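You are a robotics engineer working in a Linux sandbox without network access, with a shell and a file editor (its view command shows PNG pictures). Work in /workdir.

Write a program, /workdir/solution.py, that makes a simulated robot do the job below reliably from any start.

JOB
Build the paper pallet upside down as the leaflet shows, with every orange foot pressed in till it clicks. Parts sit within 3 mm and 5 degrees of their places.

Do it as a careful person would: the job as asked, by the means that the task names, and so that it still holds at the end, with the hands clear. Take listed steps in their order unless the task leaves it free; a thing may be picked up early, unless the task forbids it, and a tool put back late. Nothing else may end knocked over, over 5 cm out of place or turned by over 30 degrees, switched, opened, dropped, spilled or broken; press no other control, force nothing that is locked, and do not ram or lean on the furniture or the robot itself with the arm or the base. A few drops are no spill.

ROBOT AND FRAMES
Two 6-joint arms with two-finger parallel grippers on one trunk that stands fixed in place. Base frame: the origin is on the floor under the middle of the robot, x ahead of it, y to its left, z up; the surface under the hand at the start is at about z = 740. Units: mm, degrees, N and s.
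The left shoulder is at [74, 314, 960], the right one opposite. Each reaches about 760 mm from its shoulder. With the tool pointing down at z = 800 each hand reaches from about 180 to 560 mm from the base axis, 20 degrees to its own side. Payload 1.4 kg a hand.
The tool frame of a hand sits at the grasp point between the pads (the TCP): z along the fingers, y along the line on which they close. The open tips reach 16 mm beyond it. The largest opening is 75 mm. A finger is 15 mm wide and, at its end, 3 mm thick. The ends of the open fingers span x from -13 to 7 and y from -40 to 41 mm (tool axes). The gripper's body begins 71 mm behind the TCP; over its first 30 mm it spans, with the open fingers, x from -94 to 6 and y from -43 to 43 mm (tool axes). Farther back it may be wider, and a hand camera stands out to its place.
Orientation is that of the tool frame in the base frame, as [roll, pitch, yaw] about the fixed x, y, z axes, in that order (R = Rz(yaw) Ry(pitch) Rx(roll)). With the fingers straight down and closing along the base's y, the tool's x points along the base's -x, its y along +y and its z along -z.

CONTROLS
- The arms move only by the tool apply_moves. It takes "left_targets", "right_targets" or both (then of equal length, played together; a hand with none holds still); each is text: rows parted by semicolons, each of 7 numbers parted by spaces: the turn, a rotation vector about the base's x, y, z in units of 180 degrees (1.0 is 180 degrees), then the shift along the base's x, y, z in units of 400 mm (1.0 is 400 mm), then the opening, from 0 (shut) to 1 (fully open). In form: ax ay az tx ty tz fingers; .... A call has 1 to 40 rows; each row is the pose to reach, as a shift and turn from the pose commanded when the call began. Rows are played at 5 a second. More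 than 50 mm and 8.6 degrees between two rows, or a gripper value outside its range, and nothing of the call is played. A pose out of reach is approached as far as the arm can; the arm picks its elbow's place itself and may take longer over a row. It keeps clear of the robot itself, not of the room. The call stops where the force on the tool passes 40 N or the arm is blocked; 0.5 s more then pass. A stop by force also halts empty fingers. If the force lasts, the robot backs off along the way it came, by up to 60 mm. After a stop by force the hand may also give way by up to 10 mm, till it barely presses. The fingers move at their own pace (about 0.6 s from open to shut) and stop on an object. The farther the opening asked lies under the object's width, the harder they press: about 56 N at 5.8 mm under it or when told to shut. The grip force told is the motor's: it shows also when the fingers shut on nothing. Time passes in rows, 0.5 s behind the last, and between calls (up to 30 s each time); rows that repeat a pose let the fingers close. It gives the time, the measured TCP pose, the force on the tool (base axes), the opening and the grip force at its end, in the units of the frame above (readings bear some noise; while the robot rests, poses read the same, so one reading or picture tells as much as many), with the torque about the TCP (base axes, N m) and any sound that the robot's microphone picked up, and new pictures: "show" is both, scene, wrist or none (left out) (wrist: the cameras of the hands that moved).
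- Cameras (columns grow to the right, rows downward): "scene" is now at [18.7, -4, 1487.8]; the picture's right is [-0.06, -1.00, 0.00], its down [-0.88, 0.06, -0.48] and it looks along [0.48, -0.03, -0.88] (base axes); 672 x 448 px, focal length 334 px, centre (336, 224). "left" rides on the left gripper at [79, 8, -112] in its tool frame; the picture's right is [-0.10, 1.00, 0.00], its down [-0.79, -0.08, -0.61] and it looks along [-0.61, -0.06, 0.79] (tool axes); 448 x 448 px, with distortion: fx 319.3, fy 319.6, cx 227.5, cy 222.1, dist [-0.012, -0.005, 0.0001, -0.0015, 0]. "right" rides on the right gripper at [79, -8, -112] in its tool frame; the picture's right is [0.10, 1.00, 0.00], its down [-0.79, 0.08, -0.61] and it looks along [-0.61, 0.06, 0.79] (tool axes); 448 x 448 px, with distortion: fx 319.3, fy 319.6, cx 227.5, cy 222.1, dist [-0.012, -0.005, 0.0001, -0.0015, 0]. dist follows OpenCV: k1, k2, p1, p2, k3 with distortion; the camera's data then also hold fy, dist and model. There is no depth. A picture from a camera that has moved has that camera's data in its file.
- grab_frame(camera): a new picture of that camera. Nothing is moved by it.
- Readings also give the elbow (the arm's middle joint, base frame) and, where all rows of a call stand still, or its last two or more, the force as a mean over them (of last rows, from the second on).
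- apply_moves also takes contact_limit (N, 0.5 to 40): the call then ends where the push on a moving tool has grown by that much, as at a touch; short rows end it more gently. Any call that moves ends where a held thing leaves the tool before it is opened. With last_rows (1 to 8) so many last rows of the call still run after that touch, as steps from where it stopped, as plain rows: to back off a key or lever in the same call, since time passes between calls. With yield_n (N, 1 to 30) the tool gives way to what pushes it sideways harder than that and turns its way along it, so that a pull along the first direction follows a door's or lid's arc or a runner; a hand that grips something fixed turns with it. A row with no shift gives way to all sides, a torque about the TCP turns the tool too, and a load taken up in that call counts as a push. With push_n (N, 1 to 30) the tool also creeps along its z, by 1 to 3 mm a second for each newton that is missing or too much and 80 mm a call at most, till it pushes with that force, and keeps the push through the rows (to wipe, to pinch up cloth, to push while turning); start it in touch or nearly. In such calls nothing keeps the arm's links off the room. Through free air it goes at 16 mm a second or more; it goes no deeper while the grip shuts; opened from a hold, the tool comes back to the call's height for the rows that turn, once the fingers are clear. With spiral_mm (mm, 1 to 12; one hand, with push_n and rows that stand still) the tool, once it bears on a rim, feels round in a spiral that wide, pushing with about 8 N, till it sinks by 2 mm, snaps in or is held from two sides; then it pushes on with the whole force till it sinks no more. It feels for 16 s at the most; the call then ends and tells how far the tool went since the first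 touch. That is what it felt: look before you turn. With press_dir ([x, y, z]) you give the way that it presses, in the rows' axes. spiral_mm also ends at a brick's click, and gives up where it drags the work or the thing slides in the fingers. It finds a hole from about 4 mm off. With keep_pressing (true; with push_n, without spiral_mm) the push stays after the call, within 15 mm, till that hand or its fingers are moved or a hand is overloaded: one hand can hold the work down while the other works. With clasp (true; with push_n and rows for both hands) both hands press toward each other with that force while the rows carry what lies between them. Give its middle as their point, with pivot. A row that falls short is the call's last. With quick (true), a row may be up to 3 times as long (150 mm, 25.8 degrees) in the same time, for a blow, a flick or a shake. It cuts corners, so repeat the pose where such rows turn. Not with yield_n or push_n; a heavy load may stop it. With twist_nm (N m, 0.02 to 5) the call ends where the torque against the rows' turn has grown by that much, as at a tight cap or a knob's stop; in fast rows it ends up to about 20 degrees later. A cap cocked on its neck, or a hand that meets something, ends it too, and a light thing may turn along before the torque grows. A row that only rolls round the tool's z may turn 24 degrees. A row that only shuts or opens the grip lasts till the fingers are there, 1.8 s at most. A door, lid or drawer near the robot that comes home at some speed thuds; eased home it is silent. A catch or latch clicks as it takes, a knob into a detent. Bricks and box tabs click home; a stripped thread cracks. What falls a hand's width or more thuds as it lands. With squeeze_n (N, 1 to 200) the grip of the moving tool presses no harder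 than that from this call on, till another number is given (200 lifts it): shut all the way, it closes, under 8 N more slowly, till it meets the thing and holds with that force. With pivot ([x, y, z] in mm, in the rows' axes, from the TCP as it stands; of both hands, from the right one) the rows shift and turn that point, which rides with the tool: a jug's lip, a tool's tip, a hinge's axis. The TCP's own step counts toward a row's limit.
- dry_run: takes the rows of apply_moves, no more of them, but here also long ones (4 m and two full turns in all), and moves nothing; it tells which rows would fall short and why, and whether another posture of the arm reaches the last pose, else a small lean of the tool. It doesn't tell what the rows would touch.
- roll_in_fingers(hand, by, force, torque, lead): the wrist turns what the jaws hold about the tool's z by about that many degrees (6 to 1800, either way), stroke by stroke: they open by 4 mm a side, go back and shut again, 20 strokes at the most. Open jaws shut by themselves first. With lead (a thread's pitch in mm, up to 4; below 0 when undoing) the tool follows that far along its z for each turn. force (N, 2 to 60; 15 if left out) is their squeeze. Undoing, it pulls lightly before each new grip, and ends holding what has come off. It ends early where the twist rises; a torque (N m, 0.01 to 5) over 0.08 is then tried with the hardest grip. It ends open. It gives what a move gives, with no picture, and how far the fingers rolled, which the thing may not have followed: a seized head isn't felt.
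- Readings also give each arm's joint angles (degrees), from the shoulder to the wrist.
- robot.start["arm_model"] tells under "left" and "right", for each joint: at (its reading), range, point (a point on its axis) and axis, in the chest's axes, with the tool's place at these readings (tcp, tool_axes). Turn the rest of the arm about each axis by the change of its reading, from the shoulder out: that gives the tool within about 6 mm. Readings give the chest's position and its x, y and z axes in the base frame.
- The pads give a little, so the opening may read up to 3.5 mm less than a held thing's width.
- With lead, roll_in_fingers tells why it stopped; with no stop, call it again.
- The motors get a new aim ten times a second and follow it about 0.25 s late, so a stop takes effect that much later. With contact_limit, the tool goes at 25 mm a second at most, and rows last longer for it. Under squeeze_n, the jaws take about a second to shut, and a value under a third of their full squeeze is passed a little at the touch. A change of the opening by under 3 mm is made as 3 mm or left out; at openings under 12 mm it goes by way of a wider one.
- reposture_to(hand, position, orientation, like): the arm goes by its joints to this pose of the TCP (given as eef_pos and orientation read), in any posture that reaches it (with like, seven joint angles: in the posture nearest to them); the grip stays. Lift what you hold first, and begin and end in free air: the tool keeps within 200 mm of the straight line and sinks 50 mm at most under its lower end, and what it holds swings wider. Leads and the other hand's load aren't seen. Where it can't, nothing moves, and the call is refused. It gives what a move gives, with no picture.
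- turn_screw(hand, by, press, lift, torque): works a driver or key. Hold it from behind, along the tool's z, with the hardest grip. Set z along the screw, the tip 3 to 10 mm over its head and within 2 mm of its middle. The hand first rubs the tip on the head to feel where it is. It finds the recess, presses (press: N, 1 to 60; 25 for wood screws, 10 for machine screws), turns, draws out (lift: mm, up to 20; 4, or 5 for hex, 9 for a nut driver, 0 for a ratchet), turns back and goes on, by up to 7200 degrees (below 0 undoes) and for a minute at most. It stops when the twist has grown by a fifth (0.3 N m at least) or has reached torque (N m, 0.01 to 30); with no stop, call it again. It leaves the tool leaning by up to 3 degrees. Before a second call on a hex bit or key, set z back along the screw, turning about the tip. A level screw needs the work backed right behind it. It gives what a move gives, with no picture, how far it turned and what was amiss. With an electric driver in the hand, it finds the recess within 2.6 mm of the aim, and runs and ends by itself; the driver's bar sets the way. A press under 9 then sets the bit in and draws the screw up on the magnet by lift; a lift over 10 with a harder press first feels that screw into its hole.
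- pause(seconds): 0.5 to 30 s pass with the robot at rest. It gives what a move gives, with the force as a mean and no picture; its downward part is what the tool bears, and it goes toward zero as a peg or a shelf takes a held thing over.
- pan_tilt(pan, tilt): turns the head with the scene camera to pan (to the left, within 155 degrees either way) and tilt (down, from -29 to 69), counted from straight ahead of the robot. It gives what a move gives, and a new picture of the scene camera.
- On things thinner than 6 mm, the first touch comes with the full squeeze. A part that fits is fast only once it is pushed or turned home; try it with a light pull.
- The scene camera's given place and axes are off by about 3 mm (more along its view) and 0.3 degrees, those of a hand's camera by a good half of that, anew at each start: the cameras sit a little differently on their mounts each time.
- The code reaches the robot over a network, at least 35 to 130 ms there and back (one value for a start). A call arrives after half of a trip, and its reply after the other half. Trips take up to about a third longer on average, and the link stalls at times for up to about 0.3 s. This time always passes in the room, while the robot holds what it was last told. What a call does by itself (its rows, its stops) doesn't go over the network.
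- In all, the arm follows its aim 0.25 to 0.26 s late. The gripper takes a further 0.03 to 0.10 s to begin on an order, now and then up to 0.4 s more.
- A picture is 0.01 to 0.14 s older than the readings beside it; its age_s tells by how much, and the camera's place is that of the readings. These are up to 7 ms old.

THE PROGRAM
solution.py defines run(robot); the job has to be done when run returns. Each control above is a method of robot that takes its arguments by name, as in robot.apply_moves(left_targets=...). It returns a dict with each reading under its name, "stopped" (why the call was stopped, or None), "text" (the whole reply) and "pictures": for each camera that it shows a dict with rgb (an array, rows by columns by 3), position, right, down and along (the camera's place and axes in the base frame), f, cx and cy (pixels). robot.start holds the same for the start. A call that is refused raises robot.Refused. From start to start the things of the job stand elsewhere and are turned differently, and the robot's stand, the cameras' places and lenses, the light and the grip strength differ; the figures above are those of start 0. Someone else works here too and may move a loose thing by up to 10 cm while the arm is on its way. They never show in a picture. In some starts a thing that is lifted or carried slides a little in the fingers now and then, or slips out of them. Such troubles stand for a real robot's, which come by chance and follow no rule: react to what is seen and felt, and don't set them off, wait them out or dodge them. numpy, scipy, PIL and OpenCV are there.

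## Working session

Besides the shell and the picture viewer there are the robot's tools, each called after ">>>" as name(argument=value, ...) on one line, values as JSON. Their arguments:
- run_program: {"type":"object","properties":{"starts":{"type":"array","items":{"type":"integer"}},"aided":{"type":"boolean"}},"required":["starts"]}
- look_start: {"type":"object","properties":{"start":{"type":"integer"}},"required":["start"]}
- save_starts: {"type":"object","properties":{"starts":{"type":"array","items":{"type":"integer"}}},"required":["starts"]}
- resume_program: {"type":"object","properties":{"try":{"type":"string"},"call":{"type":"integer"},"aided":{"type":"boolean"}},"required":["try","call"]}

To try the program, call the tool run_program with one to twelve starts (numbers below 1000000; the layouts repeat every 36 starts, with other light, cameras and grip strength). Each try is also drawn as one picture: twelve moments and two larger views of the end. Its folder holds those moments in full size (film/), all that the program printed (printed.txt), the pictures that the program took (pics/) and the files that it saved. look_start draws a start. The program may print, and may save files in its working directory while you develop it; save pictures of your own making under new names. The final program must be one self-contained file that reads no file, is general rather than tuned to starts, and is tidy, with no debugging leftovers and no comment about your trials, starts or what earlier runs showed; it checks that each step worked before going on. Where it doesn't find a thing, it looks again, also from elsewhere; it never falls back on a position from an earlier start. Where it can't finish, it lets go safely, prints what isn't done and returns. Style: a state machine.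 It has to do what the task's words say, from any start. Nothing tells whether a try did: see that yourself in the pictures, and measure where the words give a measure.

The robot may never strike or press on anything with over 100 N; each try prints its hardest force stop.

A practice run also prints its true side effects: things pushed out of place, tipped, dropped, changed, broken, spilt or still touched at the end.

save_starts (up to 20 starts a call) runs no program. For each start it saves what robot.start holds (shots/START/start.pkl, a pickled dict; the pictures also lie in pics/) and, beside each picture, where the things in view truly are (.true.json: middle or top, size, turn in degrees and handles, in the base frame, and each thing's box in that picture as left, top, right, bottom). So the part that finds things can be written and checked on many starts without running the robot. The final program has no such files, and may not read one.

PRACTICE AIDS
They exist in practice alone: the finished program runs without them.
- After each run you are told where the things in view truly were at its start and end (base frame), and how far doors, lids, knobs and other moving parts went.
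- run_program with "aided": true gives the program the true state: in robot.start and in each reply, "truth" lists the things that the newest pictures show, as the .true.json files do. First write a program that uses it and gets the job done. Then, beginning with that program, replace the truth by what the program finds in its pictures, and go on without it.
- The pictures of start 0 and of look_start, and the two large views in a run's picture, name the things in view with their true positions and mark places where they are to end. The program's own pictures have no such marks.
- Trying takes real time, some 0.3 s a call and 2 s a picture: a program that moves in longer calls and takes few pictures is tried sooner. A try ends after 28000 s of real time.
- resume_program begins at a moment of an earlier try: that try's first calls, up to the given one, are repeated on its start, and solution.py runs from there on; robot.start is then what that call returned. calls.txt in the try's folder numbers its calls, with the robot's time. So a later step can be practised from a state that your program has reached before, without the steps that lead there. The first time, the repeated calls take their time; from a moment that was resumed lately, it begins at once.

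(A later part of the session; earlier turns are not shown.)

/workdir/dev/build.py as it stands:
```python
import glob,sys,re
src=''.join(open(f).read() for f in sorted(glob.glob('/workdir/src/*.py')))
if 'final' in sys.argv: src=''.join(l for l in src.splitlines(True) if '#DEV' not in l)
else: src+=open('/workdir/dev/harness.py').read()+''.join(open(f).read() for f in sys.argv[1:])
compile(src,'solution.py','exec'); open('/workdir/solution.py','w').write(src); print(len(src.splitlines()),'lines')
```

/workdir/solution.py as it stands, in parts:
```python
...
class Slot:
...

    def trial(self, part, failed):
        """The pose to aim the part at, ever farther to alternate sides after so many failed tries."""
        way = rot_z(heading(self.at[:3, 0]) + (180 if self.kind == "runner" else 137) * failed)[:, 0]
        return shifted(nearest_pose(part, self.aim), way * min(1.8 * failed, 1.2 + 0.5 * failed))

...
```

```bash
cd /workdir && sed -n 1480,1990p solution.py
```

```text
            mount = Freedom(None, view.eye, np.diag([2.5, 2.5, 4, 0.25, 0.25, 0.25]))
            Fit(view, [self.deck], [mount, Freedom.level([self.deck], 20, 2)]).refine((3, 2, 2))
            self.scene_error, view.camera = inverse(given) @ view.camera, given
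            self.slots, self.deck_found = pallet_slots(self.deck), self.deck.at
        return self.deck is not None

    def follow_deck(self, survey):
        """Notices if the deck has been moved; tells whether it was found."""
        deck, riders = Part("deck", self.deck.at), self.seated()
        fit = Fit(survey.view, [deck], [Freedom.level([deck], 4, 1.5)], self.parts).refine((4, 3, 2, 2))
        if fit.share(deck) < 0.55:
            deck = survey.find("deck", [thing for thing in self.things if thing not in [self.deck] + riders])
            if deck is None:
                return False
        motion = nearest_pose(self.deck, deck.at) @ inverse(self.deck.at)
        corners = self.deck.hulls()[0]
        if np.abs(carry(motion, corners) - corners).max() > 1.5:
            for thing in [self.deck] + riders:
                thing.at = motion @ thing.at
        self.jolted = False
        return True

    def looks_seated(self, slot, view):
        """Whether the scene camera still shows the slot's part; a core under a runner shows only through the hole."""
        if slot.kind == "foot":
            return slot.shows(view) != "hole"
        loaded = any(slot in other.supports for other in self.slots if other.part)
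        if loaded and slot.kind == "core":
            holes = [other for other in self.slots
                     if other.ready and np.allclose(other.on_deck[:2, 3], slot.on_deck[:2, 3])]
            return all(hole.shows(view) for hole in holes)
        part = Part(slot.kind, slot.part.at)
        others = [thing for thing in self.things if thing is not slot.part]
        fit = Fit(view, [part], [Freedom.level([part], 1.5, 1)], others).refine((3, 2, 2))
        slot.best_match = max(slot.best_match, fit.share(part))
        return fit.shown[0] < 12 or fit.share(part) > (0.3 if loaded else max(0.45, slot.best_match - 0.22))

    def follow_seated(self, view):
        """Forgets the parts that no longer look seated, unless their slots have often raised this alarm."""
        for slot in self.slots[::-1]:
            if slot.part and slot.alarms < 3 and not self.looks_seated(slot, view):
                slot.alarms += 1
                self.forget(slot.part)

    def follow_loose(self, view, held):
        """Fits the loose parts to a picture and forgets those that match badly; gives those that matched in part."""
        unsure = []
        for part in [part for part in self.loose() if part not in held]:
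            at = part.at
            fit = Fit(view, [part], [Freedom.level([part], 4, 4)], self.things).refine((3, 2, 2))
            if np.linalg.norm(part.place - at[:3, 3]) < 3:
                part.at = at
            if fit.shown[0] > 12 and fit.share(part) < 0.6:
                self.forget(part)
                part.at = at
                if fit.share(part) > 0.35:
                    unsure.append(part)
        return unsure

    def seek_in_slot(self, view, slot):
        """The part that lies unknown at this slot, or None."""
        middle = slot.at[None, :3, 3]
        if any(part.distance(middle)[0] < 10 or part.hides(view.eye, middle, 10, 0)[0] for part in self.loose()):
            return None
        if slot.kind == "core" and slot.shows(view):
            return None
        parts = [Part(slot.kind, at) for at in slot.guesses()]
        fits = [Fit(view, [part], [Freedom.level([part], 1.5, 1.5)], self.things).refine((2, 2)) for part in parts]
        shares = [fit.matched[0] / max(fit.shown[0], 20) for fit in fits]
        shares[0] += 0.15
        if max(shares) > (0.75 if slot.kind == "runner" else 0.55):
            return parts[np.argmax(shares)]
        return parts[0] if slot.kind == "foot" and slot.shows(view) == "foot" else None

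    def seek_parts(self, survey):
        """Looks for the missing parts: in the slots, then on the table and the deck."""
        for slot in self.slots:
            open_ = slot.ready and not slot.seen_empty and self.missing(slot.kind)
            part = self.seek_in_slot(survey.view, slot) if open_ else None
            if part:
                self.parts.append(part)
                if slot.kind == "foot" and slot.holds(part):
                    slot.fill(part)
        for kind in ("foot", "runner", "core"):
            while self.missing(kind):
                part = survey.find(kind, self.things, self.doubted)
                if part is None:
                    break
                part.seen_from = survey.view.eye
                self.parts.append(part)

    def update(self, view, held):
        """Brings all up to date from a picture of the scene camera; tells whether the deck was found."""
        if self.deck is None and not self.discover(view):
            return False
        view.camera = view.camera @ self.scene_error
        survey = Survey(view, self.outline)
        if not self.follow_deck(survey):
            return False
        self.follow_seated(view)
        unsure = self.follow_loose(view, held)
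        self.seek_parts(survey)
        for part in unsure:
            if self.missing(part.kind) and all(other.distance(part.place) > 5 for other in self.parts):
                self.parts.append(part)
        return True


# ---------------------------------------------------------------- planning

RELAY_COST, RAKE_COST = 0.9, 0.6
ROLLING_RADIUS, EASY_REACH = 204.0, 570.0
MOST_DECK_SHIFT, MOST_DECK_TURN = 41.0, 18.0
GYRATIONS = {"deck": 190.0, "runner": 130.0}
RAKE_TURNS = np.array([rot_z(yaw) @ rot_y(-lean) @ DOWN @ rot_z(roll)
                       for yaw in (-20, 0, 20) for lean in range(22, 77, 6) for roll in range(-90, 91, 30)])


def dragged(board, point, by):
    """The deck or a runner as it lies once one of its points has been drawn along."""
    lever = np.cross(UP, point - board.place) / GYRATIONS[board.kind]
    shift = np.linalg.solve(np.eye(3) + np.outer(lever, lever), by)
    return Part(board.kind, nudged(board.at, np.r_[shift, 0, 0, math.degrees(lever @ shift / GYRATIONS[board.kind])]))


class Planner:
    """Chooses the next transfer: straight to a slot, by way of a free spot, or to get at a part."""

    def __init__(self, arms, world):
        self.arms, self.world = arms, world
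        self.fetched = []

    def nearest_arm(self, place):
        return min(self.arms, key=lambda arm: np.linalg.norm(place - arm_base(arm.side)))

    def stand(self, part, things, cost=0.0, grasps=None):
        obstacles = [thing for thing in things if thing is not part] + ROBOT_BODY
        return Stand(part, self.arms, grasps or GRASPS[part.kind], obstacles, cost)

    def target(self, slot, things):
        """The stand in a slot. A foot is held so that the camera sees its end and the hole."""
        stand = self.stand(Part(slot.kind, slot.release), things)
        if slot.kind == "foot":
            stand.costs += [0.04 * max(grasp.lean + 6, 0) if -57 < grasp.lean < 15 else np.inf
                            for _, grasp in stand.options]
        return stand

    def free_spots(self, things, room):
        """Spots of the table with this much room round them, the roomiest of each patch, with their room."""
        spots = []
        for corner in [np.array([x, y, TABLE]) for x in (300, 440, 580) for y in range(-600, 601, 150)]:
            patch = level_grid(corner, 70, 14).reshape(-1, 3)
            gaps = np.min([thing.distance(patch + 15 * UP) for thing in things + ROBOT_BODY], axis=0)
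            gaps = np.minimum(gaps, depth_inside(self.world.outline, patch) - 30)
            best = (np.minimum(gaps, room + 40) - 0.05 * np.linalg.norm(patch - corner, axis=1)).argmax()
            if gaps[best] > room:
                spots.append((patch[best], gaps[best]))
        return spots

    def relays(self, kind):
        """Stands on the deck in which the part is upright and can be taken afresh, also by the other arm."""
        deck, things = self.world.deck, self.world.things
        lanes = [(a + b) / 2 for a, b in zip(COLUMNS, COLUMNS[1:])]
        parts = [Part(kind, deck.at @ pose((x, y, DECK_HALF[2] + RESTS[kind][0][1]), rot_z(90)))
                 for x in lanes for y in ((0,) if kind == "runner" else (-90, 0, 90))]
        others = [thing for thing in things if thing is not deck]
        return [self.stand(part, things, RELAY_COST + 0.3 * (kind == "foot")) for part in parts
                if clearance(raised(part.at, 15)[None], part_balls(part), others)[0] > 12]

    def route(self, parts, slots):
        """The cost and the first transfer of the best route from one of these parts to one of these slots."""
        things = self.world.things
        if slots[0].kind == "runner" and parts:
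            base = arm_base(self.nearest_arm(np.mean([part.place for part in self.world.loose("runner")], axis=0)).side)
            slots = [max(slots, key=lambda slot: np.linalg.norm(slot.at[:3, 3] - base))]
        targets = [self.target(slot, [thing for thing in things if [thing] != parts]) for slot in slots]
        sources = [self.stand(part, things, part.failures) for part in parts]
        sources = [source for source in sources if np.isfinite(source.costs).any()]
        cost, first = cheapest_route(sources, [], targets)
        if sources and cost > 2 * RELAY_COST + 1:
            cost, first = cheapest_route(sources, self.relays(slots[0].kind), targets)
        if first:
            first.slot = next((slot for slot in slots if np.allclose(slot.release, first.goal)), None)
        return cost, first

    def placement(self, part, arm, grasp, take, spots, others):
        """The transfer that sets the part, held at this tool pose, down on the handiest of these spots."""
        across = unit(take[:3, 1] - part.axis * (take[:3, 1] @ part.axis))
        level = np.array([np.cross(across, part.axis), across, part.axis]) @ part.at[:3, :3]
        rests = [(sense * tilt, height) for tilt, height in RESTS[part.kind][:2]
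                 for sense in ((1, -1) if tilt else (1,))]
        rests += [(180, CORE_HALF)] * (part.kind == "core")
        rests = [pose(height * UP, rot_y(tilt) @ level) for tilt, height in rests]
        rests.append(shifted(nearest_pose(part, part.at_rest(0)), -part.place * [1, 1, 0]))
        goals = np.array([pose(spot, rot_z(turn)) @ rest
                          for spot, _ in spots for rest in rests for turn in range(0, 360, 20)])
        puts, out = goals @ inverse(part.at) @ take, (goals[:, :3, 3] - arm_base(arm.side))[:, :2]
        costs = np.repeat([math.exp((48 - gap) / 20) for _, gap in spots], len(goals) // len(spots))
        costs += ((np.linalg.norm(out, axis=1) - 400) / 130) ** 2
        costs += 0.4 * (1 + (unit(out) * goals[:, :2, 2]).sum(axis=1))
        lying = np.abs(goals[:, 2, 2]) < 0.5
        costs += {"core": 3.0 * lying, "foot": 1.5 * ~lying, "runner": 0}[part.kind]
        costs += 0.5 * reach_costs(arm, puts, grasp.opening, others + ROBOT_BODY)
        for best in np.argsort(costs)[:np.isfinite(costs).sum()]:
            goal, balls = goals[best][None], part_balls(part)
            if clearance(raised(goal, 2 - clearance(goal, balls, [])[0]), balls, others)[0] > 0:
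                return Transfer(part, arm, grasp, take, puts[best], costs[best], goals[best])
        return None

    def spots_for(self, part, others):
        return self.free_spots(others, 60 if part.kind == "runner" else 48)

    def set_aside(self, hand, grasp):
        """The transfer that frees a hand of what it holds, or None."""
        part = Part(hand.held.kind, hand.tool @ hand.hold)
        others = [thing for thing in self.world.things if thing is not hand.held]
        spots = self.spots_for(part, others)
        return self.placement(part, hand, grasp, hand.tool, spots, others) if spots else None

    def fetch(self, part, things, away_from=None):
        """The transfer that sets the part down where it is easy to take, or None."""
        others = [thing for thing in things if thing is not part]
        stand = Stand(part, self.arms, AWKWARD_GRASPS[part.kind], things + ROBOT_BODY)
        spots = [(spot, gap) for spot, gap in self.spots_for(part, others)
                 if away_from is None or np.linalg.norm(spot - away_from) > 200]
        best, order = None, np.argsort(stand.costs)
        for option in np.r_[order[:6], order[6:120:8]] if spots else ():
            if stand.costs[option] + 0.3 < (best.cost if best else np.inf):
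                transfer = self.placement(part, *stand.options[option], stand.tools[option], spots, others)
                if transfer:
                    transfer.cost += stand.costs[option]
                    best = transfer if best is None or transfer.cost < best.cost else best
        slide = self.runner_pull if part.kind == "runner" else self.rake
        slide = slide(part, others) if away_from is None and not (best and best.cost < 2.2) else None
        return min(filter(None, (best, slide)), key=lambda transfer: transfer.cost, default=None)

    def rake_ways(self, part, home, others):
        """Costs, directions and lengths of the best clear ways home; a lying foot rolls round in a circle."""
        lengths, ways = np.arange(15, 226, 15), []
        if part.kind == "foot" and abs(part.axis[2]) < 0.8:
            apex, angles = pose(part.place - ROLLING_RADIUS * part.axis), np.degrees(lengths / ROLLING_RADIUS)
            tracks = [(unit(sense * np.cross(UP, part.axis) + 0.3 * unit(home)), 0.0,
                       [apex @ pose(turn=rot_z(sense * angle)) @ inverse(apex) @ part.at for angle in angles])
                      for sense in (-1, 1)]
        else:
            tracks = [(way, 3 * (way @ part.axis) ** 2, [shifted(part.at, length * way) for length in lengths[:6]])
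                      for way in [rot_z(angle) @ unit(home) for angle in range(-48, 49, 12)]]
        for way, cost, poses in tracks:
            gaps = clearance(raised(poses, 8), part_balls(part), others)
            clear = np.cumprod(gaps > min(gaps[0], 2) - 1).sum()
            left = part.place + home - np.array(poses)[:clear, :3, 3]
            gains = np.linalg.norm(home) - np.linalg.norm(left[:, :2], axis=1)
            if clear >= 3 and gains.max() > 15:
                slow = 0.08 * max(40 - gains[:6].max(), 0) + 0.5 * max(3 - gains[0], 0)
                ways.append((cost + 30 / gains.max() + slow, way, lengths[clear - 1]))
        return sorted(ways, key=lambda way: way[0])[:2]

    def rake(self, part, others):
        """The stroke of the shut fingers, over a far part or in a core's bore, that draws it nearer; or None."""
        arm = self.nearest_arm(part.place)
        home = (arm_base(arm.side) - part.place) * [1, 1, 0]
        if np.linalg.norm(home) < 600:
            return None
        upright, balls, best = abs(part.axis[2]) > 0.8, hand_balls(arm.side, 0), None
        top = part.place + UP * (part.bounds()[1][2] - part.place[2] if upright else SOLIDS[part.kind][0][0][0])
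        by_bore = upright and part.kind == "core"
        hooks = np.array([(-short, 8, 1.5 + short / 8) for short in (0, 4, 8)] if by_bore else
                         [(behind, depth, 25 / behind - depth / 30)
                          for behind in (32, 40, 48, 56) for depth in (3, 10, 17)])
        turns = rot_z(heading(-home)) @ RAKE_TURNS
        for way_cost, way, length in self.rake_ways(part, home, others):
            tips = np.array([pose(top - behind * way - depth * UP, turn)
                             for behind, depth, _ in hooks for turn in turns])
            tools, (behind, depth, costs) = tips @ pose(-FINGER_END * UP), np.repeat(hooks, len(turns), axis=0).T
            costs = RAKE_COST + costs + way_cost + 0.35 * reach_costs(arm, tools, 0, others + ROBOT_BODY)
            options = np.argsort(costs)[:np.isfinite(costs).sum()]
            if len(options) and not by_bore:
                options = options[clearance(tools[options], balls, [part]) > -2]
            for option in options[:60]:
                stroke = 60 if by_bore else min(length + 15, 2 * behind[option])
                twist = np.r_[stroke * way - (21 - depth[option]) * UP, 12 * np.cross(unit(home), UP)]
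                path = np.array([nudged(tips[option], share * twist) for share in np.linspace(0, 1, 13)])
                path = path @ pose(-FINGER_END * UP)
                askew = 0 if upright else (first_touch(path, balls, part) - part.place) @ part.axis
                cost = costs[option] + max(askew * (part.axis @ unit(home)), 0) / 12
                if (cost < (best.cost if best else np.inf) and clearance(path[3::3], balls, others).min() > 1
                        and not arm.calibration.overreach(path).any()):
                    goal = shifted(part.at, 0.6 * stroke * way)
                    best = Transfer(part, arm, STROKE, tools[option], path[-1], cost, goal)
        return best

    def ways_to_fetch(self, part):
        """Costs and transfers that bring a part within easy reach, or clear a neighbour out of its way."""
        things, fetch = self.world.things, self.fetch(part, self.world.things)
        again = 2.5 * self.fetched.count(part) + part.failures
        ways = [(fetch.cost + again, fetch)] if fetch else []
        if not fetch or fetch.cost + again > 4:
            others = [other for other in self.world.loose() if 0 < np.linalg.norm(other.place - part.place) < 230]
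            for other in sorted(others, key=lambda other: np.linalg.norm(other.place - part.place))[:3]:
                fetch = self.fetch(other, things, part.place)
                if fetch:
                    freed = self.fetch(part, [thing for thing in things if thing is not other])
                    own = 0.5 * fetch.cost + 2.5 * self.fetched.count(other) + other.failures
                    ways.append((own + again + (freed.cost if freed else 12), fetch))
        return ways

    def walled_in(self):
        """The loose feet that would be much harder to take once cores and runners stand on the deck."""
        world = self.world
        fixed = [thing for thing in world.things if thing.kind not in STEPS] + ROBOT_BODY
        built = [Part(slot.kind, slot.at) for slot in world.slots]

        def cost(foot, obstacles):
            return min(Stand(foot, self.arms, AWKWARD_GRASPS["foot"], obstacles + [foot]).costs.min(), 20)

        near = [foot for foot in world.loose("foot")
                if world.deck.distance(foot.place) < 130 and foot not in self.fetched]
        return [foot for foot in near if cost(foot, fixed + built) > max(cost(foot, fixed) + 0.7, 1.8)]

    def in_the_way(self, slots):
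        """The loose parts that lie where the parts of these slots have to go."""
        points = np.vstack([carry(raised(slot.at, up), part_balls(slot)[:, :3]) for slot in slots for up in (0, 30)])
        room = 12 if slots[0].kind == "runner" else 28
        return [part for part in self.world.loose() if part.distance(points).min() < room]

    def next_transfer(self, slots):
        """What to move next so that one of these slots gets filled, or None."""
        fixed = [thing for thing in self.world.things if thing not in self.world.loose()]
        slots = [slot for slot in slots if np.isfinite(self.target(slot, fixed).costs).any()]
        if not slots:
            return None
        ways = [] if self.world.seated() else [way for foot in self.walled_in() for way in self.ways_to_fetch(foot)]
        ways = [way for way in ways if way[0] < 10]
        if not ways:
            parts = self.in_the_way(slots)[:1] or self.world.loose(slots[0].kind)
            ways = [self.route([part for part in parts if part.kind == slots[0].kind], slots)]
            if ways[0][0] > 6.5:
                ways += [(cost + 3.5, fetch) for part in parts for cost, fetch in self.ways_to_fetch(part)]
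        cost, best = min(ways, key=lambda way: way[0])
        return best if np.isfinite(cost) else None

    def hardest_slot(self, deck, enough=20.0):
        """The cost of the hardest slot with the deck lying so, up to enough; far out, the arm also presses weakly."""
        fixed = [deck] + [thing for thing in self.world.things if thing.kind == "leaflet"]
        slots, worst = pallet_slots(deck), 0.0
        for number in np.argsort([-slot.out for slot in slots]):
            worst = max(worst, (slots[number].out - EASY_REACH) / 20)
            if worst < enough:
                built = [Part(slot.kind, slot.at) for slot in slots[:number]]
                worst = max(worst, self.target(slots[number], fixed + built).costs.min())
        return min(worst, enough)

    def best_pull(self, board, holes, lengths, judge, least):
        """The pull with the shut fingers in a hole of a board that the judge rates best, if below least; else None."""
        others, best = [thing for thing in self.world.things if thing is not board] + ROBOT_BODY, None
        for x, y in holes:
            hole = Part("foot", board.at @ pose((x, y, -FOOT_HALF - 3)))
            hooks = [(arm, np.vstack([grasp.tools(hole, arm.side) for grasp in HOOKS[board.kind]]))
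                     for arm in self.arms]
            hooks = [(arm, tools, reach_costs(arm, tools, 0, others)) for arm, tools in hooks]
            hooks = [hook for hook in hooks if np.isfinite(hook[2]).any()]
            for way, length in itertools.product(SPINS[::2, :3, 0], lengths) if hooks else ():
                moved = dragged(board, hole.place, length * way)
                if depth_inside(self.world.outline, carry(moved.at, np.c_[holes, np.zeros(len(holes))])).min() < 10:
                    continue
                cost = 0.004 * length + judge(moved, least - 0.004 * length)
                for arm, tools, costs in hooks if cost < least else ():
                    costs = cost + 0.03 * (costs + reach_costs(arm, shifted(tools, (length + 25) * way), 0, others))
                    if costs.min() < least:
                        least, hook = costs.min(), tools[costs.argmin()]
                        best = Transfer(board, arm, HOOK, hook, shifted(hook, length * way), least, moved.at)
        return best

    def deck_pull(self):
        """If a slot is hardly within reach, the short pull at the deck that helps most, or what clears its way."""
        world = self.world
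        others = [thing for thing in world.things if thing is not world.deck] + ROBOT_BODY

        def judge(deck, enough):
            change = twist_between(world.deck_found, deck.at)
            met = [other for other in others if deck.gap_to(other) < (15 if other.kind == "runner" else 3)]
            if (np.linalg.norm(change[:3]) > MOST_DECK_SHIFT or abs(change[5]) > MOST_DECK_TURN
                    or 0.3 * len(met) > enough or any(other.kind not in STEPS for other in met)):
                return np.inf
            return 0.3 * len(met) + self.hardest_slot(deck, enough - 0.3 * len(met))

        least = self.hardest_slot(world.deck) - 0.4
        pull = self.best_pull(world.deck, HOLES, (40, 30, 20, 10), judge, least) if least > 1.5 else None
        if pull is None:
            return None
        met = [part for part in world.loose() if part.failures < 2 and Part("deck", pull.goal).gap_to(part) < 3]
        clearing = self.fetch(met[0], world.things, world.deck.place) if met else None
        return clearing or pull

    def runner_pull(self, runner, others):
        """The pull that draws a runner to where the fingers can grip it, or else at least nearer; or None."""
        base = arm_base(self.nearest_arm(runner.place).side)

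        def judge(moved, _):
            gaps = clearance(raised([runner.at, moved.at], 8), part_balls(runner), others)
            if gaps[1] < min(gaps[0], 2) - 3:
                return np.inf
            before, after = (np.linalg.norm((at[:3, 3] - base)[:2]) for at in (runner.at, moved.at))
            nearer = 11 - (before - after) / 25 if before > max(after + 15, EASY_REACH) else np.inf
            return min(2 * RAKE_COST + self.stand(moved, others).costs.min(), nearer)

        return self.best_pull(runner, [(-HOLE_OUT, 0), (HOLE_OUT, 0)], (100, 70, 45), judge, 12.0)

    def press(self, slot):
        """The arm and the tool pose with which to press a foot, with the wrist as near above it as can be; or None."""
        stand = self.stand(slot.part, self.world.things, grasps=PRESSES)
        wrists = np.array([arm_chain(arm.side, arm.calibration.joints(tool))[1][2]
                           for (arm, _), tool in zip(stand.options, stand.tools)])
        costs = stand.costs + ((wrists - slot.part.place)[:, :2] ** 2).sum(axis=1) / 55 ** 2
        option = costs.argmin()
        return (stand.options[option][0], stand.tools[option]) if np.isfinite(costs[option]) else None


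# -------------------------------------------------------------------- hand

PARKED = np.array([-75.0, 0, 95, 85, 90, -30])
SQUEEZE = 25.0
CARRY_HEIGHT = TABLE + 165  # A runner that tips in the fingers still passes over the cores.
TIP_CREEP = 7.0  # The fingertips creep outward by so much as they bear on a foot.
SINKING = ((10, 20), (20, 15))  # How far a foot is led down, and how high above its release it may then still be.
WIDE = (10, 6, 4, 3, 2, 2)
SWEEP = [(330, 0, 0), (480, 40, 15), (590, 150, 35), (600, 380, 35),
         (500, 580, 25), (420, 300, 5), (270, 560, 0), (250, 250, -10)]


class Entry:
    """How a kind of part goes in: tipped about its end, so that one edge catches, then slid home and set upright.

    Each step is: how far along the way the end is, how high its lowest edge, the share of the lean, the push in N.
    """

    def __init__(self, end, lean, within, steps):
        self.end, self.lean, self.within, self.steps, self.start = pose(end * UP), lean, within, steps, steps[0][0]

    def pose(self, level, way, along, height, lean=1.0):
        """The pose of the part's end: so far along the way, with its lowest edge so high."""
        edge = CORE_RADIUS * abs(math.sin(math.radians(lean * self.lean))) * np.linalg.norm(way)
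        return nudged(level @ self.end, np.r_[along * way + (height + edge) * UP, lean * self.lean * np.cross(UP, way)])


ENTRIES = {
    "core": Entry(-CORE_HALF, 12, 2.2, [(-2.5, -3, 1, 0), (1.5, -3, 1, 0), (0, -3, 0, 0)]),
    "runner": Entry(-RUNNER_HALF[2], 8, 1.2, [(1.2, 0, 1, 0), (1.2, 0, 1, 0.7), (-1, -1, 1, 1),
                                              (0, -4, -0.25, 1.5), (0, -4, 0, 2.5)]),
    "foot": Entry(-FOOT_HALF, 0, 1.4, [(0, FIRST_TOUCH["foot"] - 12, 0, 0)]),
}


class Hand(Arm):
    """An arm with its camera and the part that it holds."""

    def __init__(self, link, side, world):
        super().__init__(link, side)
        self.world = world
        self.held = self.hold = self.sight = None

    @property
    def obstacles(self):
        return [thing for thing in self.world.things if thing is not self.held] + ROBOT_BODY

    def view(self):
        """A picture from the hand with the gripper masked, and the camera's pose on the tool."""
        view, tool = self.link.view(self.side), self.tool
        mount = inverse(self.read_pose()) @ view.camera
        view.camera = tool @ mount
        finger = [(x, y, z) for z, back, front, inner, outer in finger_rows(self.width)
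                  for x in (back, front + 1) for y in (inner - 2, outer + 2)]
        finger += [(x, self.width / 2 + y, FINGER_END + 2) for x in (-7, 7) for y in (-2, 5)]
        body = [(x, y, z) for x in (-96, 8) for y in (-62, 62) for z in (-62, -90)]
        for solid in (finger, np.array(finger) * [1, -1, 1], body):
            paint(view.free, view.pixels(carry(tool, solid)), 0)
        return view, mount

    def follow_held(self, view):
        """Fits the held part's pose between the fingers, then masks it."""
        part, tool = self.held, self.tool
        axes = np.kron(np.eye(2), tool[:3, :3].T)
        part.at = tool @ self.hold
        end_on = part.kind == "foot" and angle_between(part.axis, view.eye - part.place) < 12
        spreads = ([1.5, 2, 1.5, 0.7, 1.5, 0.7],
                   [10 if part.kind == "runner" else 6, 2, 6] + ([0.7] * 3 if end_on else [3, 10, 3]))
        freedoms = [Freedom([part], tool[:3, 3], axes * np.c_[spread]) for spread in spreads]
        swung = not best_fit(view, part, freedoms, self.obstacles) and self.seek_swung(view, freedoms[1].twists.T)
        self.hold = inverse(tool) @ part.at
        if swung:
            raise Mishap("a %s has swung round between the fingers" % part.kind)
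        view.free[widened(view.covered_by(part), 2) > 0] = 0

    def seek_swung(self, view, spreads):
        """Tries whether the held part has swung far round the line between the pads; tells whether it has."""
        part, pads, best = self.held, self.tool @ pose(PAD), (12, None)
        for angle in [sense * angle for angle in range(24, 121, 8) for sense in (-1, 1)]:
            guess = Part(part.kind, pads @ pose(turn=rot_y(angle)) @ inverse(pads) @ part.at)
            fit = Fit(view, [guess], [Freedom([guess], pads[:3, 3], spreads / 2)], self.obstacles).refine(WIDE)
            if fit.share(guess) > 0.7:
                best = max(best, (fit.count(guess) * fit.share(guess), guess.at), key=lambda match: match[0])
        if best[1] is not None:
            part.at = best[1]
        return best[1] is not None

    def fit_surroundings(self, view, loaded):
        """Fits the camera and the things near it, leaving out parts that don't match; also tells if most did."""
        world, tool = self.world, self.tool
        doubt = self.calibration.doubt(self.q, self.way) + loaded * np.diag([1.5, 1.5, 2.5, 0.3, 0.3, 0.3]) ** 2
        camera = Freedom(None, tool[:3, 3], np.linalg.cholesky(doubt).T)
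        parts = [part for part in world.parts
```

```bash
cd /workdir && sed -n 1990,2345p solution.py
```

```text
        parts = [part for part in world.parts
                 if part is not self.held and np.linalg.norm(part.place - tool[:3, 3]) < 300]
        screens = [thing for thing in self.obstacles if thing not in [world.deck] + parts]
        expected = 0
        for attempt in range(3):
            riders = [part for part in parts if part in world.seated()]
            freedoms = [Freedom.level([world.deck] + riders, 2, 0.5)] * world.jolted
            freedoms += [Freedom.level([part], *((0.7, 0.3) if part in riders else (3, 3))) for part in parts]
            fit = Fit(view, [world.deck] + parts, [camera] + freedoms, screens)
            (fit.search() if np.trace(doubt[:3, :3]) > 60 else fit).refine(WIDE)
            if riders and self.held and self.held.kind == "runner":
                self.check_rim(fit, min(riders, key=lambda part: np.linalg.norm(part.place - view.eye)))
            expected = max(expected, fit.shown.sum())
            wrong = [part for part, shown in zip(parts, fit.shown[1:]) if shown > 3 and fit.count(part) < 0.55 * shown]
            if not wrong or attempt == 2:
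                break
            fit.undo()
            parts, screens = [part for part in parts if part not in wrong], screens + wrong
        return fit, not fit.contradicts(world.deck) and (expected < 25 or fit.matched.sum() > 0.35 * expected)

    def check_rim(self, fit, core):
        """Through a held runner's hole, one edge of a core's rim may pass for the other: tries a rim's width off."""
        if core.kind != "core" or core.distance(fit.view.eye) > 110 or fit.count(core) < 2 or fit.share(core) > 0.7:
            return
        first = fit.amounts
        step = np.linalg.solve(fit.freedoms[0].twists, np.r_[(CORE_RADIUS - CORE_BORE) * self.held.at[:3, 0], 0, 0, 0])
        for sense in (-1, 1, 0):
            fit.apply(first + sense * np.pad(step, (0, len(first) - 6)))
            if fit.refine().share(core) > 0.8:
                break

    def look(self, loaded=False):
        """Learns from a picture where the tool and the things round it truly are; looks twice if it makes no sense."""
        world, deck_before, trust = self.world, self.world.deck.at, self.calibration.P.copy()
        for last in (False, True):
            view, mount = self.view()
            if self.held:
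                self.follow_held(view)
            fit, plausible = self.fit_surroundings(view, loaded)
            if plausible or last:
                break
            fit.undo()
            self.calibration.distrust()
            self.link.call("pause", seconds=0.5)
        vague = last and fit.matched.sum() < 50
        if vague or fit.contradicts(world.deck):
            fit.undo()
            self.calibration.P = trust
        if fit.contradicts(world.deck):
            raise Mishap("the deck is not where it was")
        seen, self.sight = view.camera @ inverse(mount), fit
        for part in world.seated():
            if part not in fit.parts:
                part.at = world.deck.at @ inverse(deck_before) @ part.at
        if not loaded and not vague:
            self.calibration.learn(self.q, self.way, seen, fit.covariance(fit.freedoms[0]))
        if self.held:
            self.held.at = seen @ self.hold

    def match(self, part):
        """The share of a part's edges that the last picture bears out."""
        guess, others = Part(part.kind, part.at), [thing for thing in self.obstacles if thing is not part]
        return Fit(self.sight.view, [guess], [Freedom.level([guess], 1.5, 1.5)], others).refine((4, 3, 2)).share(guess)

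    def inspect(self, part):
        """Fits a part to the last picture, allowing that it is raised or tilted; tells whether it is there."""
        tilt, slot = 2 if part.kind == "runner" else 6, self.world.slot_at(part)
        best = (0.0, part.at)
        for at in [part.at] + ([nearest_pose(part, at) for at in slot.guesses()] if slot else []):
            part.at = at
            freedoms = [Freedom.level([part], 1.5, 0.7, 0.5), Freedom.level([part], 3, 2, 4, tilt),
                        Freedom.level([part], 7, 4, 5, 2 * tilt)]
            share = best_fit(self.sight.view, part, freedoms[part.kind == "runner":], self.obstacles)
            best = (share, part.at) if share > best[0] + 0.07 else best
            if best[0] > 0.75:
                break
        part.at = best[1]
        return best[0] > (0.8 if slot and slot.kind == "core" and slot.shows(self.sight.view) else 0.6)

    def inspect_propped(self, part):
        """Tries whether a part lies on or against others; tells whether it was found so."""
        best = (0.6, None)
        for at in part.propped():
            guess = Part(part.kind, at)
            fit = Fit(self.sight.view, [guess], [Freedom.level([guess], 5, 4, 7, 8)],
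                      [thing for thing in self.world.things if thing is not part]).refine(WIDE)
            if fit.count(guess) > 25 and guess.bottom > TABLE - 6:
                best = max(best, (fit.share(guess), guess.at), key=lambda match: match[0])
        if best[1] is not None:
            part.at, part.seen_from = best[1], None
        return best[1] is not None

    def find(self, part):
        """Makes sure where a loose part lies; one that is not there is forgotten."""
        self.look()
        world, slot = self.world, self.world.slot_at(part)
        if not slot:
            if part in self.sight.parts and self.sight.share(part) > 0.7:
                return
            others = [thing for thing in world.things if thing is not part]
            survey = Survey(self.sight.view, world.outline)
            evidence = survey.evidence(part.kind, others)
            found, quality = survey.likeliest(part.kind, evidence, world.ground(part.place), others)
            if quality > 0.72:
                part.at = nearest_pose(part, found.at)
                return
        if not self.inspect(part) and not self.inspect_propped(part):
            world.forget(part)
            world.doubted.append(part.place)
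            if slot:
                slot.seen_empty = True
            raise Mishap("a %s is not where it was" % part.kind)

    def sweep(self):
        """Looks over this side of the table from above for the missing parts, till one is found."""
        world, known = self.world, len(self.world.parts)
        for x, y, lean in SWEEP:
            if len(world.parts) > known:
                break
            place = np.array([x, y * SIDES[self.side], TABLE + 200])
            tool = pose(place, rot_z(heading(place - arm_base(self.side))) @ rot_y(-lean) @ DOWN)
            if np.isfinite(reach_costs(self, tool[None], self.opening, self.obstacles)[0]):
                self.travel(tool)
                self.look()
                world.seek_parts(Survey(self.sight.view, world.outline))
        self.park()

    def travel(self, goal):
        """Goes to a tool pose by the lowest way that keeps clear of all things."""
        balls = hand_balls(self.side, max(self.width, self.opening))
        if self.held:
            load = part_balls(self.held)
            balls = np.vstack([balls, np.c_[carry(self.hold, load[:, :3]), load[:, 3]]])
        start, ways = self.tool, []
        lowest = CARRY_HEIGHT if self.held and self.held.kind == "runner" else min(start[2, 3], goal[2, 3])
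        for level in lowest + np.arange(0, 301, 30):
            first, last = (raised(end, max(0.0, level - end[2, 3])) for end in (start, goal))
            rise, sink = self.line(start, first, 25), self.line(last, goal, 20)
            over = self.calibration.joints(last)
            across = list(np.linspace(rise[-1], over, 24))
            path = np.clip([self.q] + rise + across + sink, JOINT_LOW + 2, JOINT_HIGH - 2)
            tools = np.array([self.calibration.tool(q) for q in path])
            gaps = clearance(tools, balls, self.obstacles)
            run = np.r_[0, np.cumsum(np.linalg.norm(np.diff(tools[:, :3, 3], axis=0), axis=1))]
            wanted = np.minimum(22, np.minimum(gaps[0] + 0.15 * run, gaps[-1] + 0.15 * (run[-1] - run)))
            corners = np.vstack([path[1:len(rise) + 3], path[[-len(sink) - 1]], path[-len(sink) - 1:]])
            ways.append(((gaps - wanted).min(), corners))
            if ways[-1][0] > -2:
                break
        lack, path = max(ways, key=lambda way: way[0])
        if lack < -18:
            raise Mishap("the %s arm finds no clear way" % self.side)
        self.follow(path, rest=2)

    def park(self):
        if np.abs(self.q - PARKED).max() > 5:
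            self.travel(self.calibration.tool(PARKED))
        if self.held:
            self.held.at = self.tool @ self.hold

    def approach(self, goal, within):
        """Goes in to a pose, and once more with most of its miss taken off if it comes to rest too far from it."""
        start = self.tool
        self.glide(goal, 6, free=False)
        miss = goal[:3, 3] - self.tool[:3, 3]
        if np.linalg.norm(miss) > within:
            self.glide(nudged(goal, 0.6 * twist_between(goal, start)), 8, free=False)
            self.glide(shifted(goal, np.clip(0.65 * miss, -6, 6)), 6, free=False)

    def take(self, transfer):
        """Grips and lifts the part that has just been found."""
        part, grasp = transfer.part, transfer.grasp
        grip = inverse(transfer.origin) @ transfer.take
        goal, change = part.at @ grip, twist_between(transfer.origin, part.at)
        way_in = np.array([goal, backed_off(goal, 0.35)])
        gap = clearance(way_in, hand_balls(self.side, self.opening), self.obstacles).min()
        beyond = np.linalg.norm(self.calibration.overreach(goal))
        if np.linalg.norm(change[:3]) > 20 or np.linalg.norm(change[3:]) > 15 or gap < -3 or beyond > 6:
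            raise Mishap("a %s lies otherwise than planned" % part.kind)
        before = self.match(part)
        self.glide(backed_off(goal, 0.35))
        self.look()
        if self.match(part) < 0.7 * before:
            raise Mishap("a %s is gone from before the fingers" % part.kind)
        self.approach(part.at @ grip, 3.0)
        self.grip(0, 6, squeeze_n=SQUEEZE)
        if not grasp.width - 7 < self.width < grasp.width + 5 + abs(grasp.skew) / 3:
            self.let_go(grasp.opening)
            raise Mishap("the fingers missed a %s" % part.kind)
        self.held, self.hold = part, inverse(self.tool) @ part.at
        self.hold = nudged(self.hold, np.r_[0, -self.hold[1, 3], 0, 0, 0, 0] * (not grasp.skew))
        self.lift()
        self.look()

    def lift(self):
        """Lifts the held part; a lying one is first drawn out from under any runner that overhangs it."""
        part, out = self.held, self.tool
        points, lying = np.vstack(part.hulls()), abs(part.axis[2]) < 0.6
        roofs = [roof for roof in self.world.seated()
                 if lying and roof.kind == "runner" and roof.place[2] > part.place[2] + 15]
        shifts = np.array([length * way for length in range(0, 61, 10) for way in SPINS[::2, :3, 0]])
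        free = [all(roof.distance((points + by) * [1, 1, 0] + roof.place * UP).min() > 2 for roof in roofs)
                for by in shifts]
        if any(free) and not free[0]:
            tools = np.array([shifted(out, by + 3 * UP) for by in shifts[free]])
            gaps = clearance(tools, hand_balls(self.side, self.width), self.world.seated())
            out = tools[(np.linalg.norm(shifts[free], axis=1) - 5 * np.minimum(gaps, 3)).argmin()]
            self.glide(out, 5, free=False)
        self.glide(raised(out, 70))

    def let_go(self, opening):
        self.held = None
        self.grip(opening)
        self.glide(backed_off(self.tool))

    def unload(self):
        """As a last resort, lowers what is held over the deck till it touches, and lets go."""
        place = self.world.deck.place + [-60, 80 * SIDES[self.side], 200]
        with suppress(Mishap):
            self.travel(pose(place, rot_z(heading(place - arm_base(self.side))) @ rot_y(-15) @ DOWN))
            drop = Part(self.held.kind, self.tool @ self.hold).bottom - self.world.ground(place)[2]
            self.play(self.line(self.tool, raised(self.tool, -drop), 5), contact_limit=12)
        self.let_go(72)

    def check_room(self, goal):
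        """Makes sure that the hand, as it now holds its part, can bring it to this pose."""
        tool = goal @ inverse(self.hold)
        gap = clearance(tool[None], hand_balls(self.side, self.width), self.obstacles)[0]
        if gap < -5 or np.linalg.norm(self.calibration.overreach(tool)) > 8:
            raise Mishap("a %s lies awkwardly in the fingers" % self.held.kind)

    def set_down(self, goal, put, opening):
        """Puts the held part down on a level surface, much as planned."""
        part = self.held
        self.travel(raised(put, 45))
        self.look()
        rest = Part(part.kind, put @ self.hold)
        if abs(goal[2, 2]) > 0.9:
            rest.at = nearest_pose(rest, goal)
        floor = Part(part.kind, goal).bottom
        rest.at = raised(rest.at, floor - rest.bottom)
        self.check_room(rest.at)
        for sink in (3, 8):
            self.glide(raised(rest.at, -sink) @ inverse(self.hold), 5, free=False)
            self.look(loaded=True)
            if part.bottom < floor + 3:
                break
        part.at = part.at_rest(floor)
        self.let_go(opening)

    def way_in(self, slot):
        """The direction in which the held part can best be tipped over its slot; zero if in none."""
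        level, entry = nearest_pose(self.held, slot.aim), ENTRIES[slot.kind]
        ways = [sense * level[:3, 1] for sense in (-1, 1)] if slot.kind == "runner" else SPINS[::2, :3, 0]
        tools = np.array([entry.pose(level, way, 0, 0) for way in ways]) @ inverse(self.hold @ entry.end)
        costs = reach_costs(self, tools, self.width, self.obstacles)
        return ways[costs.argmin()] if entry.lean and np.isfinite(costs.min()) else np.zeros(3)

    def seat(self, slot, put):
        """Brings the held part into its slot, trying again with each miss taken off; tells whether it is in."""
        part, entry, touch = self.held, ENTRIES[slot.kind], FIRST_TOUCH[slot.kind]
        self.travel(raised(put, touch + 45))
        self.look()
        way, offset, misses, tries = self.way_in(slot), np.zeros(6), 0, 0
        for attempt in range(20):
            level = slot.trial(part, tries)
            self.check_room(level)
            command = nudged(entry.pose(level, way, entry.start, touch + 4), offset) @ inverse(self.hold @ entry.end)
            joints = self.calibration.joints(command)
            self.descend(command, 16)
            self.look()
            level, grip = slot.trial(part, tries), inverse(self.hold @ entry.end)
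            miss = twist_between(entry.pose(level, way, entry.start, touch + 4), part.at @ entry.end)
            error = twist_between(self.calibration.tool(joints) @ inverse(grip), part.at @ entry.end)
            offset += (-error - offset) * (0.7 if attempt else 1) * [1, 1, 1, 0, 0, slot.kind == "runner"]
            off = np.linalg.norm(miss[:2]) + HOLE_OUT * abs(math.radians(miss[5])) * (slot.kind == "runner")
            if error[2] > 16:
                return False
            misses += 1
            if off > entry.within * (0.8 + 0.2 * misses):
                continue
            steps = entry.steps if way.any() else entry.steps[-1:]
            poses = [entry.pose(level, way, *step[:3]) @ grip for step in steps]
            poses = [shifted(at, miss[:3] * [1, 1, 0] * (step[0] == steps[0][0])) for at, step in zip(poses, steps)]
            self.bear_along(poses, [step[3] for step in steps])
            self.world.jolted, misses, tries = True, 0, tries + 1
            self.look(loaded=True)
            height = slot.heights(part).max()
            caught = height < touch - (3.5 if slot.kind == "runner" else 6)
            if caught and (slot.kind != "foot" or self.sink(poses[-1], height)):
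                return True
            if tries > 6:
                break
        return False

    def sink(self, aim, height):
        """Lowers a foot from this height to its release; gives up if it jams, as it would lever its runner off."""
        release = self.tool[2, 3] - height
        for down, highest in SINKING:
            self.glide(raised(aim, -down), 6, free=False)
            if self.tool[2, 3] - release > highest:
                return False
        return True

    def press(self, slot, tool):
        """Presses a foot with the shut fingers, harder and harder till it clicks or the fingers slide."""
        touch = inverse(slot.part.at) @ tool
        self.opening = 0
        self.travel(backed_off(tool, 0.6))
        self.look()
        if not slot.alarms and self.match(slot.part) < 0.35:
            slot.alarms, slot.seen_empty = 1, True
            self.world.forget(slot.part)
            raise Mishap("a foot is not to be seen in its hole")
        middle = slot.part.at @ touch
        tool = shifted(middle, TIP_CREEP * unit((arm_base(self.side) - slot.part.place) * [1, 1, 0]))
        self.glide(raised(tool, 22))
        self.approach(raised(tool, 7), 3.5)
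        self.glide(raised(self.tool, -10), 3, free=False)
        light, clicks, enough = self.aim, self.link.clicks, 25 if slot.clicked else 34
        with suppress(Mishap):  # The arm stops by itself where it can press no harder.
            for force in range(12, 37, 2 + 2 * slot.presses):
                self.play([light + self.bearing(force)] * 2)
                off = (self.tool - middle)[:3, 3]
                slot.firm = np.linalg.norm(off[:2]) < 14.5 and off[2] > -13
                if self.link.clicks > clicks or not slot.firm or np.linalg.norm(self.force) > enough:
                    break
        self.glide(raised(self.tool, 25), 8, free=False)
        self.glide(backed_off(tool, 0.6))
        slot.clicked |= self.link.clicks > clicks

    def rake(self, transfer):
        """Strokes the part that has just been found toward the robot."""
        moved = transfer.part.place - transfer.origin[:3, 3]
        if np.linalg.norm(moved) > 20:
            raise Mishap("a %s lies otherwise than planned" % transfer.part.kind)
        self.glide(raised(shifted(transfer.take, moved), 25))
        self.look()
        moved = transfer.part.place - transfer.origin[:3, 3]
        self.glide(raised(shifted(transfer.take, moved), -3), 4, free=False)
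        self.glide(shifted(transfer.put, moved), 4, free=False)
        self.glide(raised(self.tool, 70))

    def pull(self, transfer):
        """Draws a board along with the shut fingers in one of its holes, making up for what the wrist yields."""
        board, hook = transfer.part, inverse(transfer.origin) @ transfer.take
        self.opening = 0
        self.travel(raised(board.at @ hook, 70))
        self.look()
        hook, by = board.at @ hook, (transfer.put - transfer.take)[:3, 3]
        if np.linalg.norm((hook - transfer.take)[:3, 3]) > 20:
            raise Mishap("a %s lies otherwise than planned" % board.kind)
        self.glide(raised(hook, 35))
        self.approach(raised(hook, 20), 3.0)
        self.glide(hook, 5, free=False)
        way = unit(by)
```

```bash
cd /workdir && sed -n 2345,2570p solution.py
```

```text
        way = unit(by)
        goal, extra = shifted(hook, by + (RECESS_RADIUS - 5) * way), 0.0
        for _ in range(3):
            self.glide(shifted(goal, extra * way), 4, free=False)
            short = (goal - self.tool)[:3, 3] @ way
            if short < 4:
                break
            extra = min(extra + short, 30)
        self.glide(shifted(self.tool, -8 * way), 4, free=False)
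        self.glide(raised(self.tool, 80))


# --------------------------------------------------------------------- job

MOST_TRANSFERS, MOST_MISHAPS, MOST_SEARCHES, MOST_PULLS, MOST_PRESSES = 80, 30, 4, 5, 4
HEAD_POSES = [dict(pan=0, tilt=58), dict(pan=-20, tilt=52), dict(pan=20, tilt=52)]


class Job:
    """The state machine: each state does one step, checks it, and gives the next state."""

    def __init__(self, robot):
        self.troubles = (Mishap, robot.Refused, ValueError, cv2.error)
        self.link, self.world = Link(robot), World()
        self.hands = [Hand(self.link, side, self.world) for side in SIDES]
        self.planner = Planner(self.hands, self.world)
        self.transfer = self.failed = None
        self.uncalibrated = list(self.hands)
        self.transfers = self.mishaps = self.searches = self.pulls = 0

    def run(self):
        state = self.prepare
        while state:
            try:
                state = state()
            except self.troubles as trouble:
                print("Trouble:", trouble)
                self.failed, self.mishaps = state, self.mishaps + 1
                spare = MOST_MISHAPS - self.mishaps
                state = self.recover if spare > 0 else self.give_up if spare > -3 else self.report

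    def prepare(self):
        """Takes the arms out of the scene camera's view and turns the head to the table."""
        for hand in self.hands:
            hand.follow([PARKED], rest=2)
        self.link.call("pan_tilt", **HEAD_POSES[0])
        return self.survey

    def survey(self):
        """With both arms out of the way, sees where everything lies."""
        for hand in self.hands:
            hand.park()
        if not self.world.update(self.link.view("scene"), [hand.held for hand in self.hands]):
            self.link.call("pan_tilt", **HEAD_POSES[(self.mishaps + 1) % len(HEAD_POSES)])
            raise Mishap("the deck is not to be seen")
        if any(hand.held for hand in self.hands):
            return self.set_aside
        return self.calibrate if self.uncalibrated else self.plan

    def search(self):
        """Looks again from elsewhere for the parts that are missing or seem out of reach."""
        world = self.world
        self.searches += 1
        for part in world.loose():
            world.forget(part)
        del world.doubted[::2]
        for slot in world.slots:
            slot.seen_empty = False
        for head in HEAD_POSES[::-1]:
            self.link.call("pan_tilt", **head)
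            world.update(self.link.view("scene"), [])
        for hand in self.hands:
            if any(map(world.missing, STEPS)):
                hand.sweep()
        return self.plan

    def calibrate(self):
        """Learns from pictures of the deck where each hand truly is."""
        while self.uncalibrated:
            hand = self.uncalibrated[-1]
            side, hand.calibration = SIDES[hand.side], Calibration(hand.side)
            for x, y, z, yaw, pitch in ((-100, 80, 220, -20, 0), (-50, 150, 190, -70, 10), (-40, 60, 150, 10, 0)):
                hand.travel(pose(self.world.deck.place + [x, side * y, z], rot_z(side * yaw) @ rot_y(pitch) @ DOWN))
                hand.look()
            hand.park()
            self.uncalibrated.pop()
        return self.plan

    def plan(self):
        """Chooses the next move toward filling the free slots of the earliest unfinished step."""
        slots = [slot for slot in self.world.slots if slot.part is None]
        if not slots or self.transfers >= MOST_TRANSFERS:
            return self.press
        if self.pulls < MOST_PULLS:
            self.transfer = self.planner.deck_pull()
            self.pulls += 1 if self.transfer else MOST_PULLS
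            if self.transfer:
                return self.pull if self.transfer.part is self.world.deck else self.sight
        self.transfers += 1
        self.transfer = self.planner.next_transfer([slot for slot in slots if slot.kind == slots[0].kind])
        return self.sight if self.transfer else self.search if self.searches < MOST_SEARCHES else self.press

    def pull(self):
        self.transfer.arm.pull(self.transfer)
        return self.survey

    def sight(self):
        """Looks at the part from close by; one that already sits in a slot stays there."""
        hand, part = self.transfer.arm, self.transfer.part
        part.failures += 1
        hand.opening = self.transfer.grasp.opening
        hand.travel(backed_off(self.transfer.take))
        hand.find(part)
        slot = self.world.slot_at(part)
        if slot and slot.holds(part):
            slot.fill(part)
            return self.survey
        return {STROKE: self.rake, HOOK: self.pull}.get(self.transfer.grasp, self.take)

    def rake(self):
        self.transfer.arm.rake(self.transfer)
        return self.survey

    def take(self):
        self.transfer.arm.take(self.transfer)
        return self.seat if self.transfer.slot else self.set_down

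    def set_down(self):
        transfer = self.transfer
        transfer.arm.set_down(transfer.goal, transfer.put, transfer.grasp.opening)
        transfer.part.failures -= 1
        if transfer.grasp not in GRASPS[transfer.part.kind]:
            self.planner.fetched.append(transfer.part)
        return self.survey

    def seat(self):
        hand, slot, part = self.transfer.arm, self.transfer.slot, self.transfer.part
        slot.seen_empty, slot.clicked, clicks = False, False, self.link.clicks
        if not hand.seat(slot, self.transfer.put):
            raise Mishap("a %s does not go in" % part.kind)
        part.at = slot.settled(part)
        hand.let_go(self.transfer.grasp.opening)
        slot.clicked = self.link.clicks > clicks
        return self.check

    def check(self):
        """Sees whether the part that was let go sits in its slot."""
        hand, slot, part = self.transfer.arm, self.transfer.slot, self.transfer.part
        hand.look()
        if not hand.inspect(part):
            self.world.forget(part)
            raise Mishap("a %s is not where it was let go" % part.kind)
        if not slot.holds(part):
            raise Mishap("a %s does not sit in its place" % part.kind)
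        slot.fill(part)
        return self.survey

    def press(self):
        """Presses each foot till it has clicked and borne the press; near ones first, to hold their runners down."""
        slots = [slot for slot in self.world.unpressed() if slot.presses < MOST_PRESSES]
        if not slots:
            return self.finish
        slot = min(slots, key=lambda slot: (slot.presses, slot.out))
        slot.presses += 1
        choice = self.planner.press(slot)
        if choice:
            hand, tool = choice
            for other in self.hands:
                if other is not hand:
                    other.park()
            hand.press(slot, tool)
        return self.press

    def recover(self):
        """Lifts the hands clear, forgets a part that has left the fingers, and shuns the pose that failed."""
        if self.failed in (self.sight, self.take, self.rake, self.pull):
            self.transfer.arm.failed_poses.append(self.transfer.take)
        elif self.failed in (self.set_down, self.seat, self.check):
            self.transfer.arm.failed_poses.append(self.transfer.put)
        for hand in self.hands:
            if hand.held and hand.width < self.transfer.grasp.width - 9:
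                self.world.forget(hand.held)
                hand.held = None
            if np.abs(hand.q - PARKED).max() > 5 and hand.tool[2, 3] < TABLE + 180:
                hand.glide(raised(hand.tool, 40))
        holding = self.transfer and self.transfer.arm.held
        return self.set_aside if holding and self.failed != self.set_aside else self.survey

    def set_aside(self):
        """Frees a hand that still holds a part after a mishap."""
        hand, grasp = self.transfer.arm, self.transfer.grasp
        aside = self.planner.set_aside(hand, grasp)
        if aside:
            hand.set_down(aside.goal, aside.put, grasp.opening)
        else:
            hand.set_down(self.transfer.origin, self.transfer.take, grasp.opening)
        return self.survey if self.mishaps < MOST_MISHAPS else self.press

    def give_up(self):
        """Puts down what is held, and presses the feet that are in."""
        for hand in self.hands:
            if hand.held and self.failed != self.set_aside:
                return self.set_aside
            if hand.held:
                hand.unload()
        return self.press

    def finish(self):
        """Takes the hands away and looks the pallet over; what has come undone is done again."""
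        for hand in self.hands:
            hand.park()
        seated = len(self.world.seated())
        self.world.update(self.link.view("scene"), [hand.held for hand in self.hands])
        return self.plan if len(self.world.seated()) < seated and self.mishaps < MOST_MISHAPS else self.report

    def report(self):
        seated = [part.kind for part in self.world.seated()]
        lacks = ["%d of the %s parts not in place" % (COUNTS[kind] - seated.count(kind), kind)
                 for kind in STEPS if seated.count(kind) < COUNTS[kind]]
        if self.world.unpressed():
            lacks.append("%d feet not surely clicked in" % len(self.world.unpressed()))
        print("Not done: " + ", ".join(lacks) if lacks else "The pallet is built, and all six feet clicked.")


def run(robot):
    Job(robot).run()
```

```bash
cd /workdir && grep -n "trial" src/*.py dev/x*.py | head; sed -i 's/def trial(self, part, failed)/def next_aim(self, part, failed)/; s/slot\.trial(/slot.next_aim(/g' src/*.py && python dev/build.py final && grep -n "trial\|next_aim" solution.py; awk 'length>120' solution.py | wc -l; timeout 500 python dev/smoke.py runs/021_start9 140 2>&1 | tail -2 | cut -c1-200; cp solution.py dev/final_075.py; rm -rf src_075; cp -r src src_075
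```

```text
src/g_pallet.py:48:    def trial(self, part, failed):
src/i_hand.py:376:            level = slot.trial(part, tries)
src/i_hand.py:382:            level, grip = slot.trial(part, tries), inverse(self.hold @ entry.end)
dev/x2.py:5:def trial_seat(self, slot, put):
dev/x2.py:9:    for trial in range(8):
dev/x2.py:10:        self.travel(raised(put, touch + 45)) if trial == 0 else self.glide(raised(put, touch + 45))
dev/x2.py:17:        say("   TRIAL", trial, "hover off", twist_between(nearest_pose(part, slot.aim) @ tip, part.at @ tip))
dev/x2.py:18:        spiral, push = [(5, 6), (10, 6)][trial % 2]
dev/x2.py:21:        if trial == 0: say(r['text'])
dev/x2.py:28:Hand.seat = trial_seat
2570 lines
1356:    def next_aim(self, part, failed):
2255:            level = slot.next_aim(part, tries)
2261:            level, grip = slot.next_aim(part, tries), inverse(self.hold @ entry.end)
0
Trouble: a core is not where it was
replayed
```

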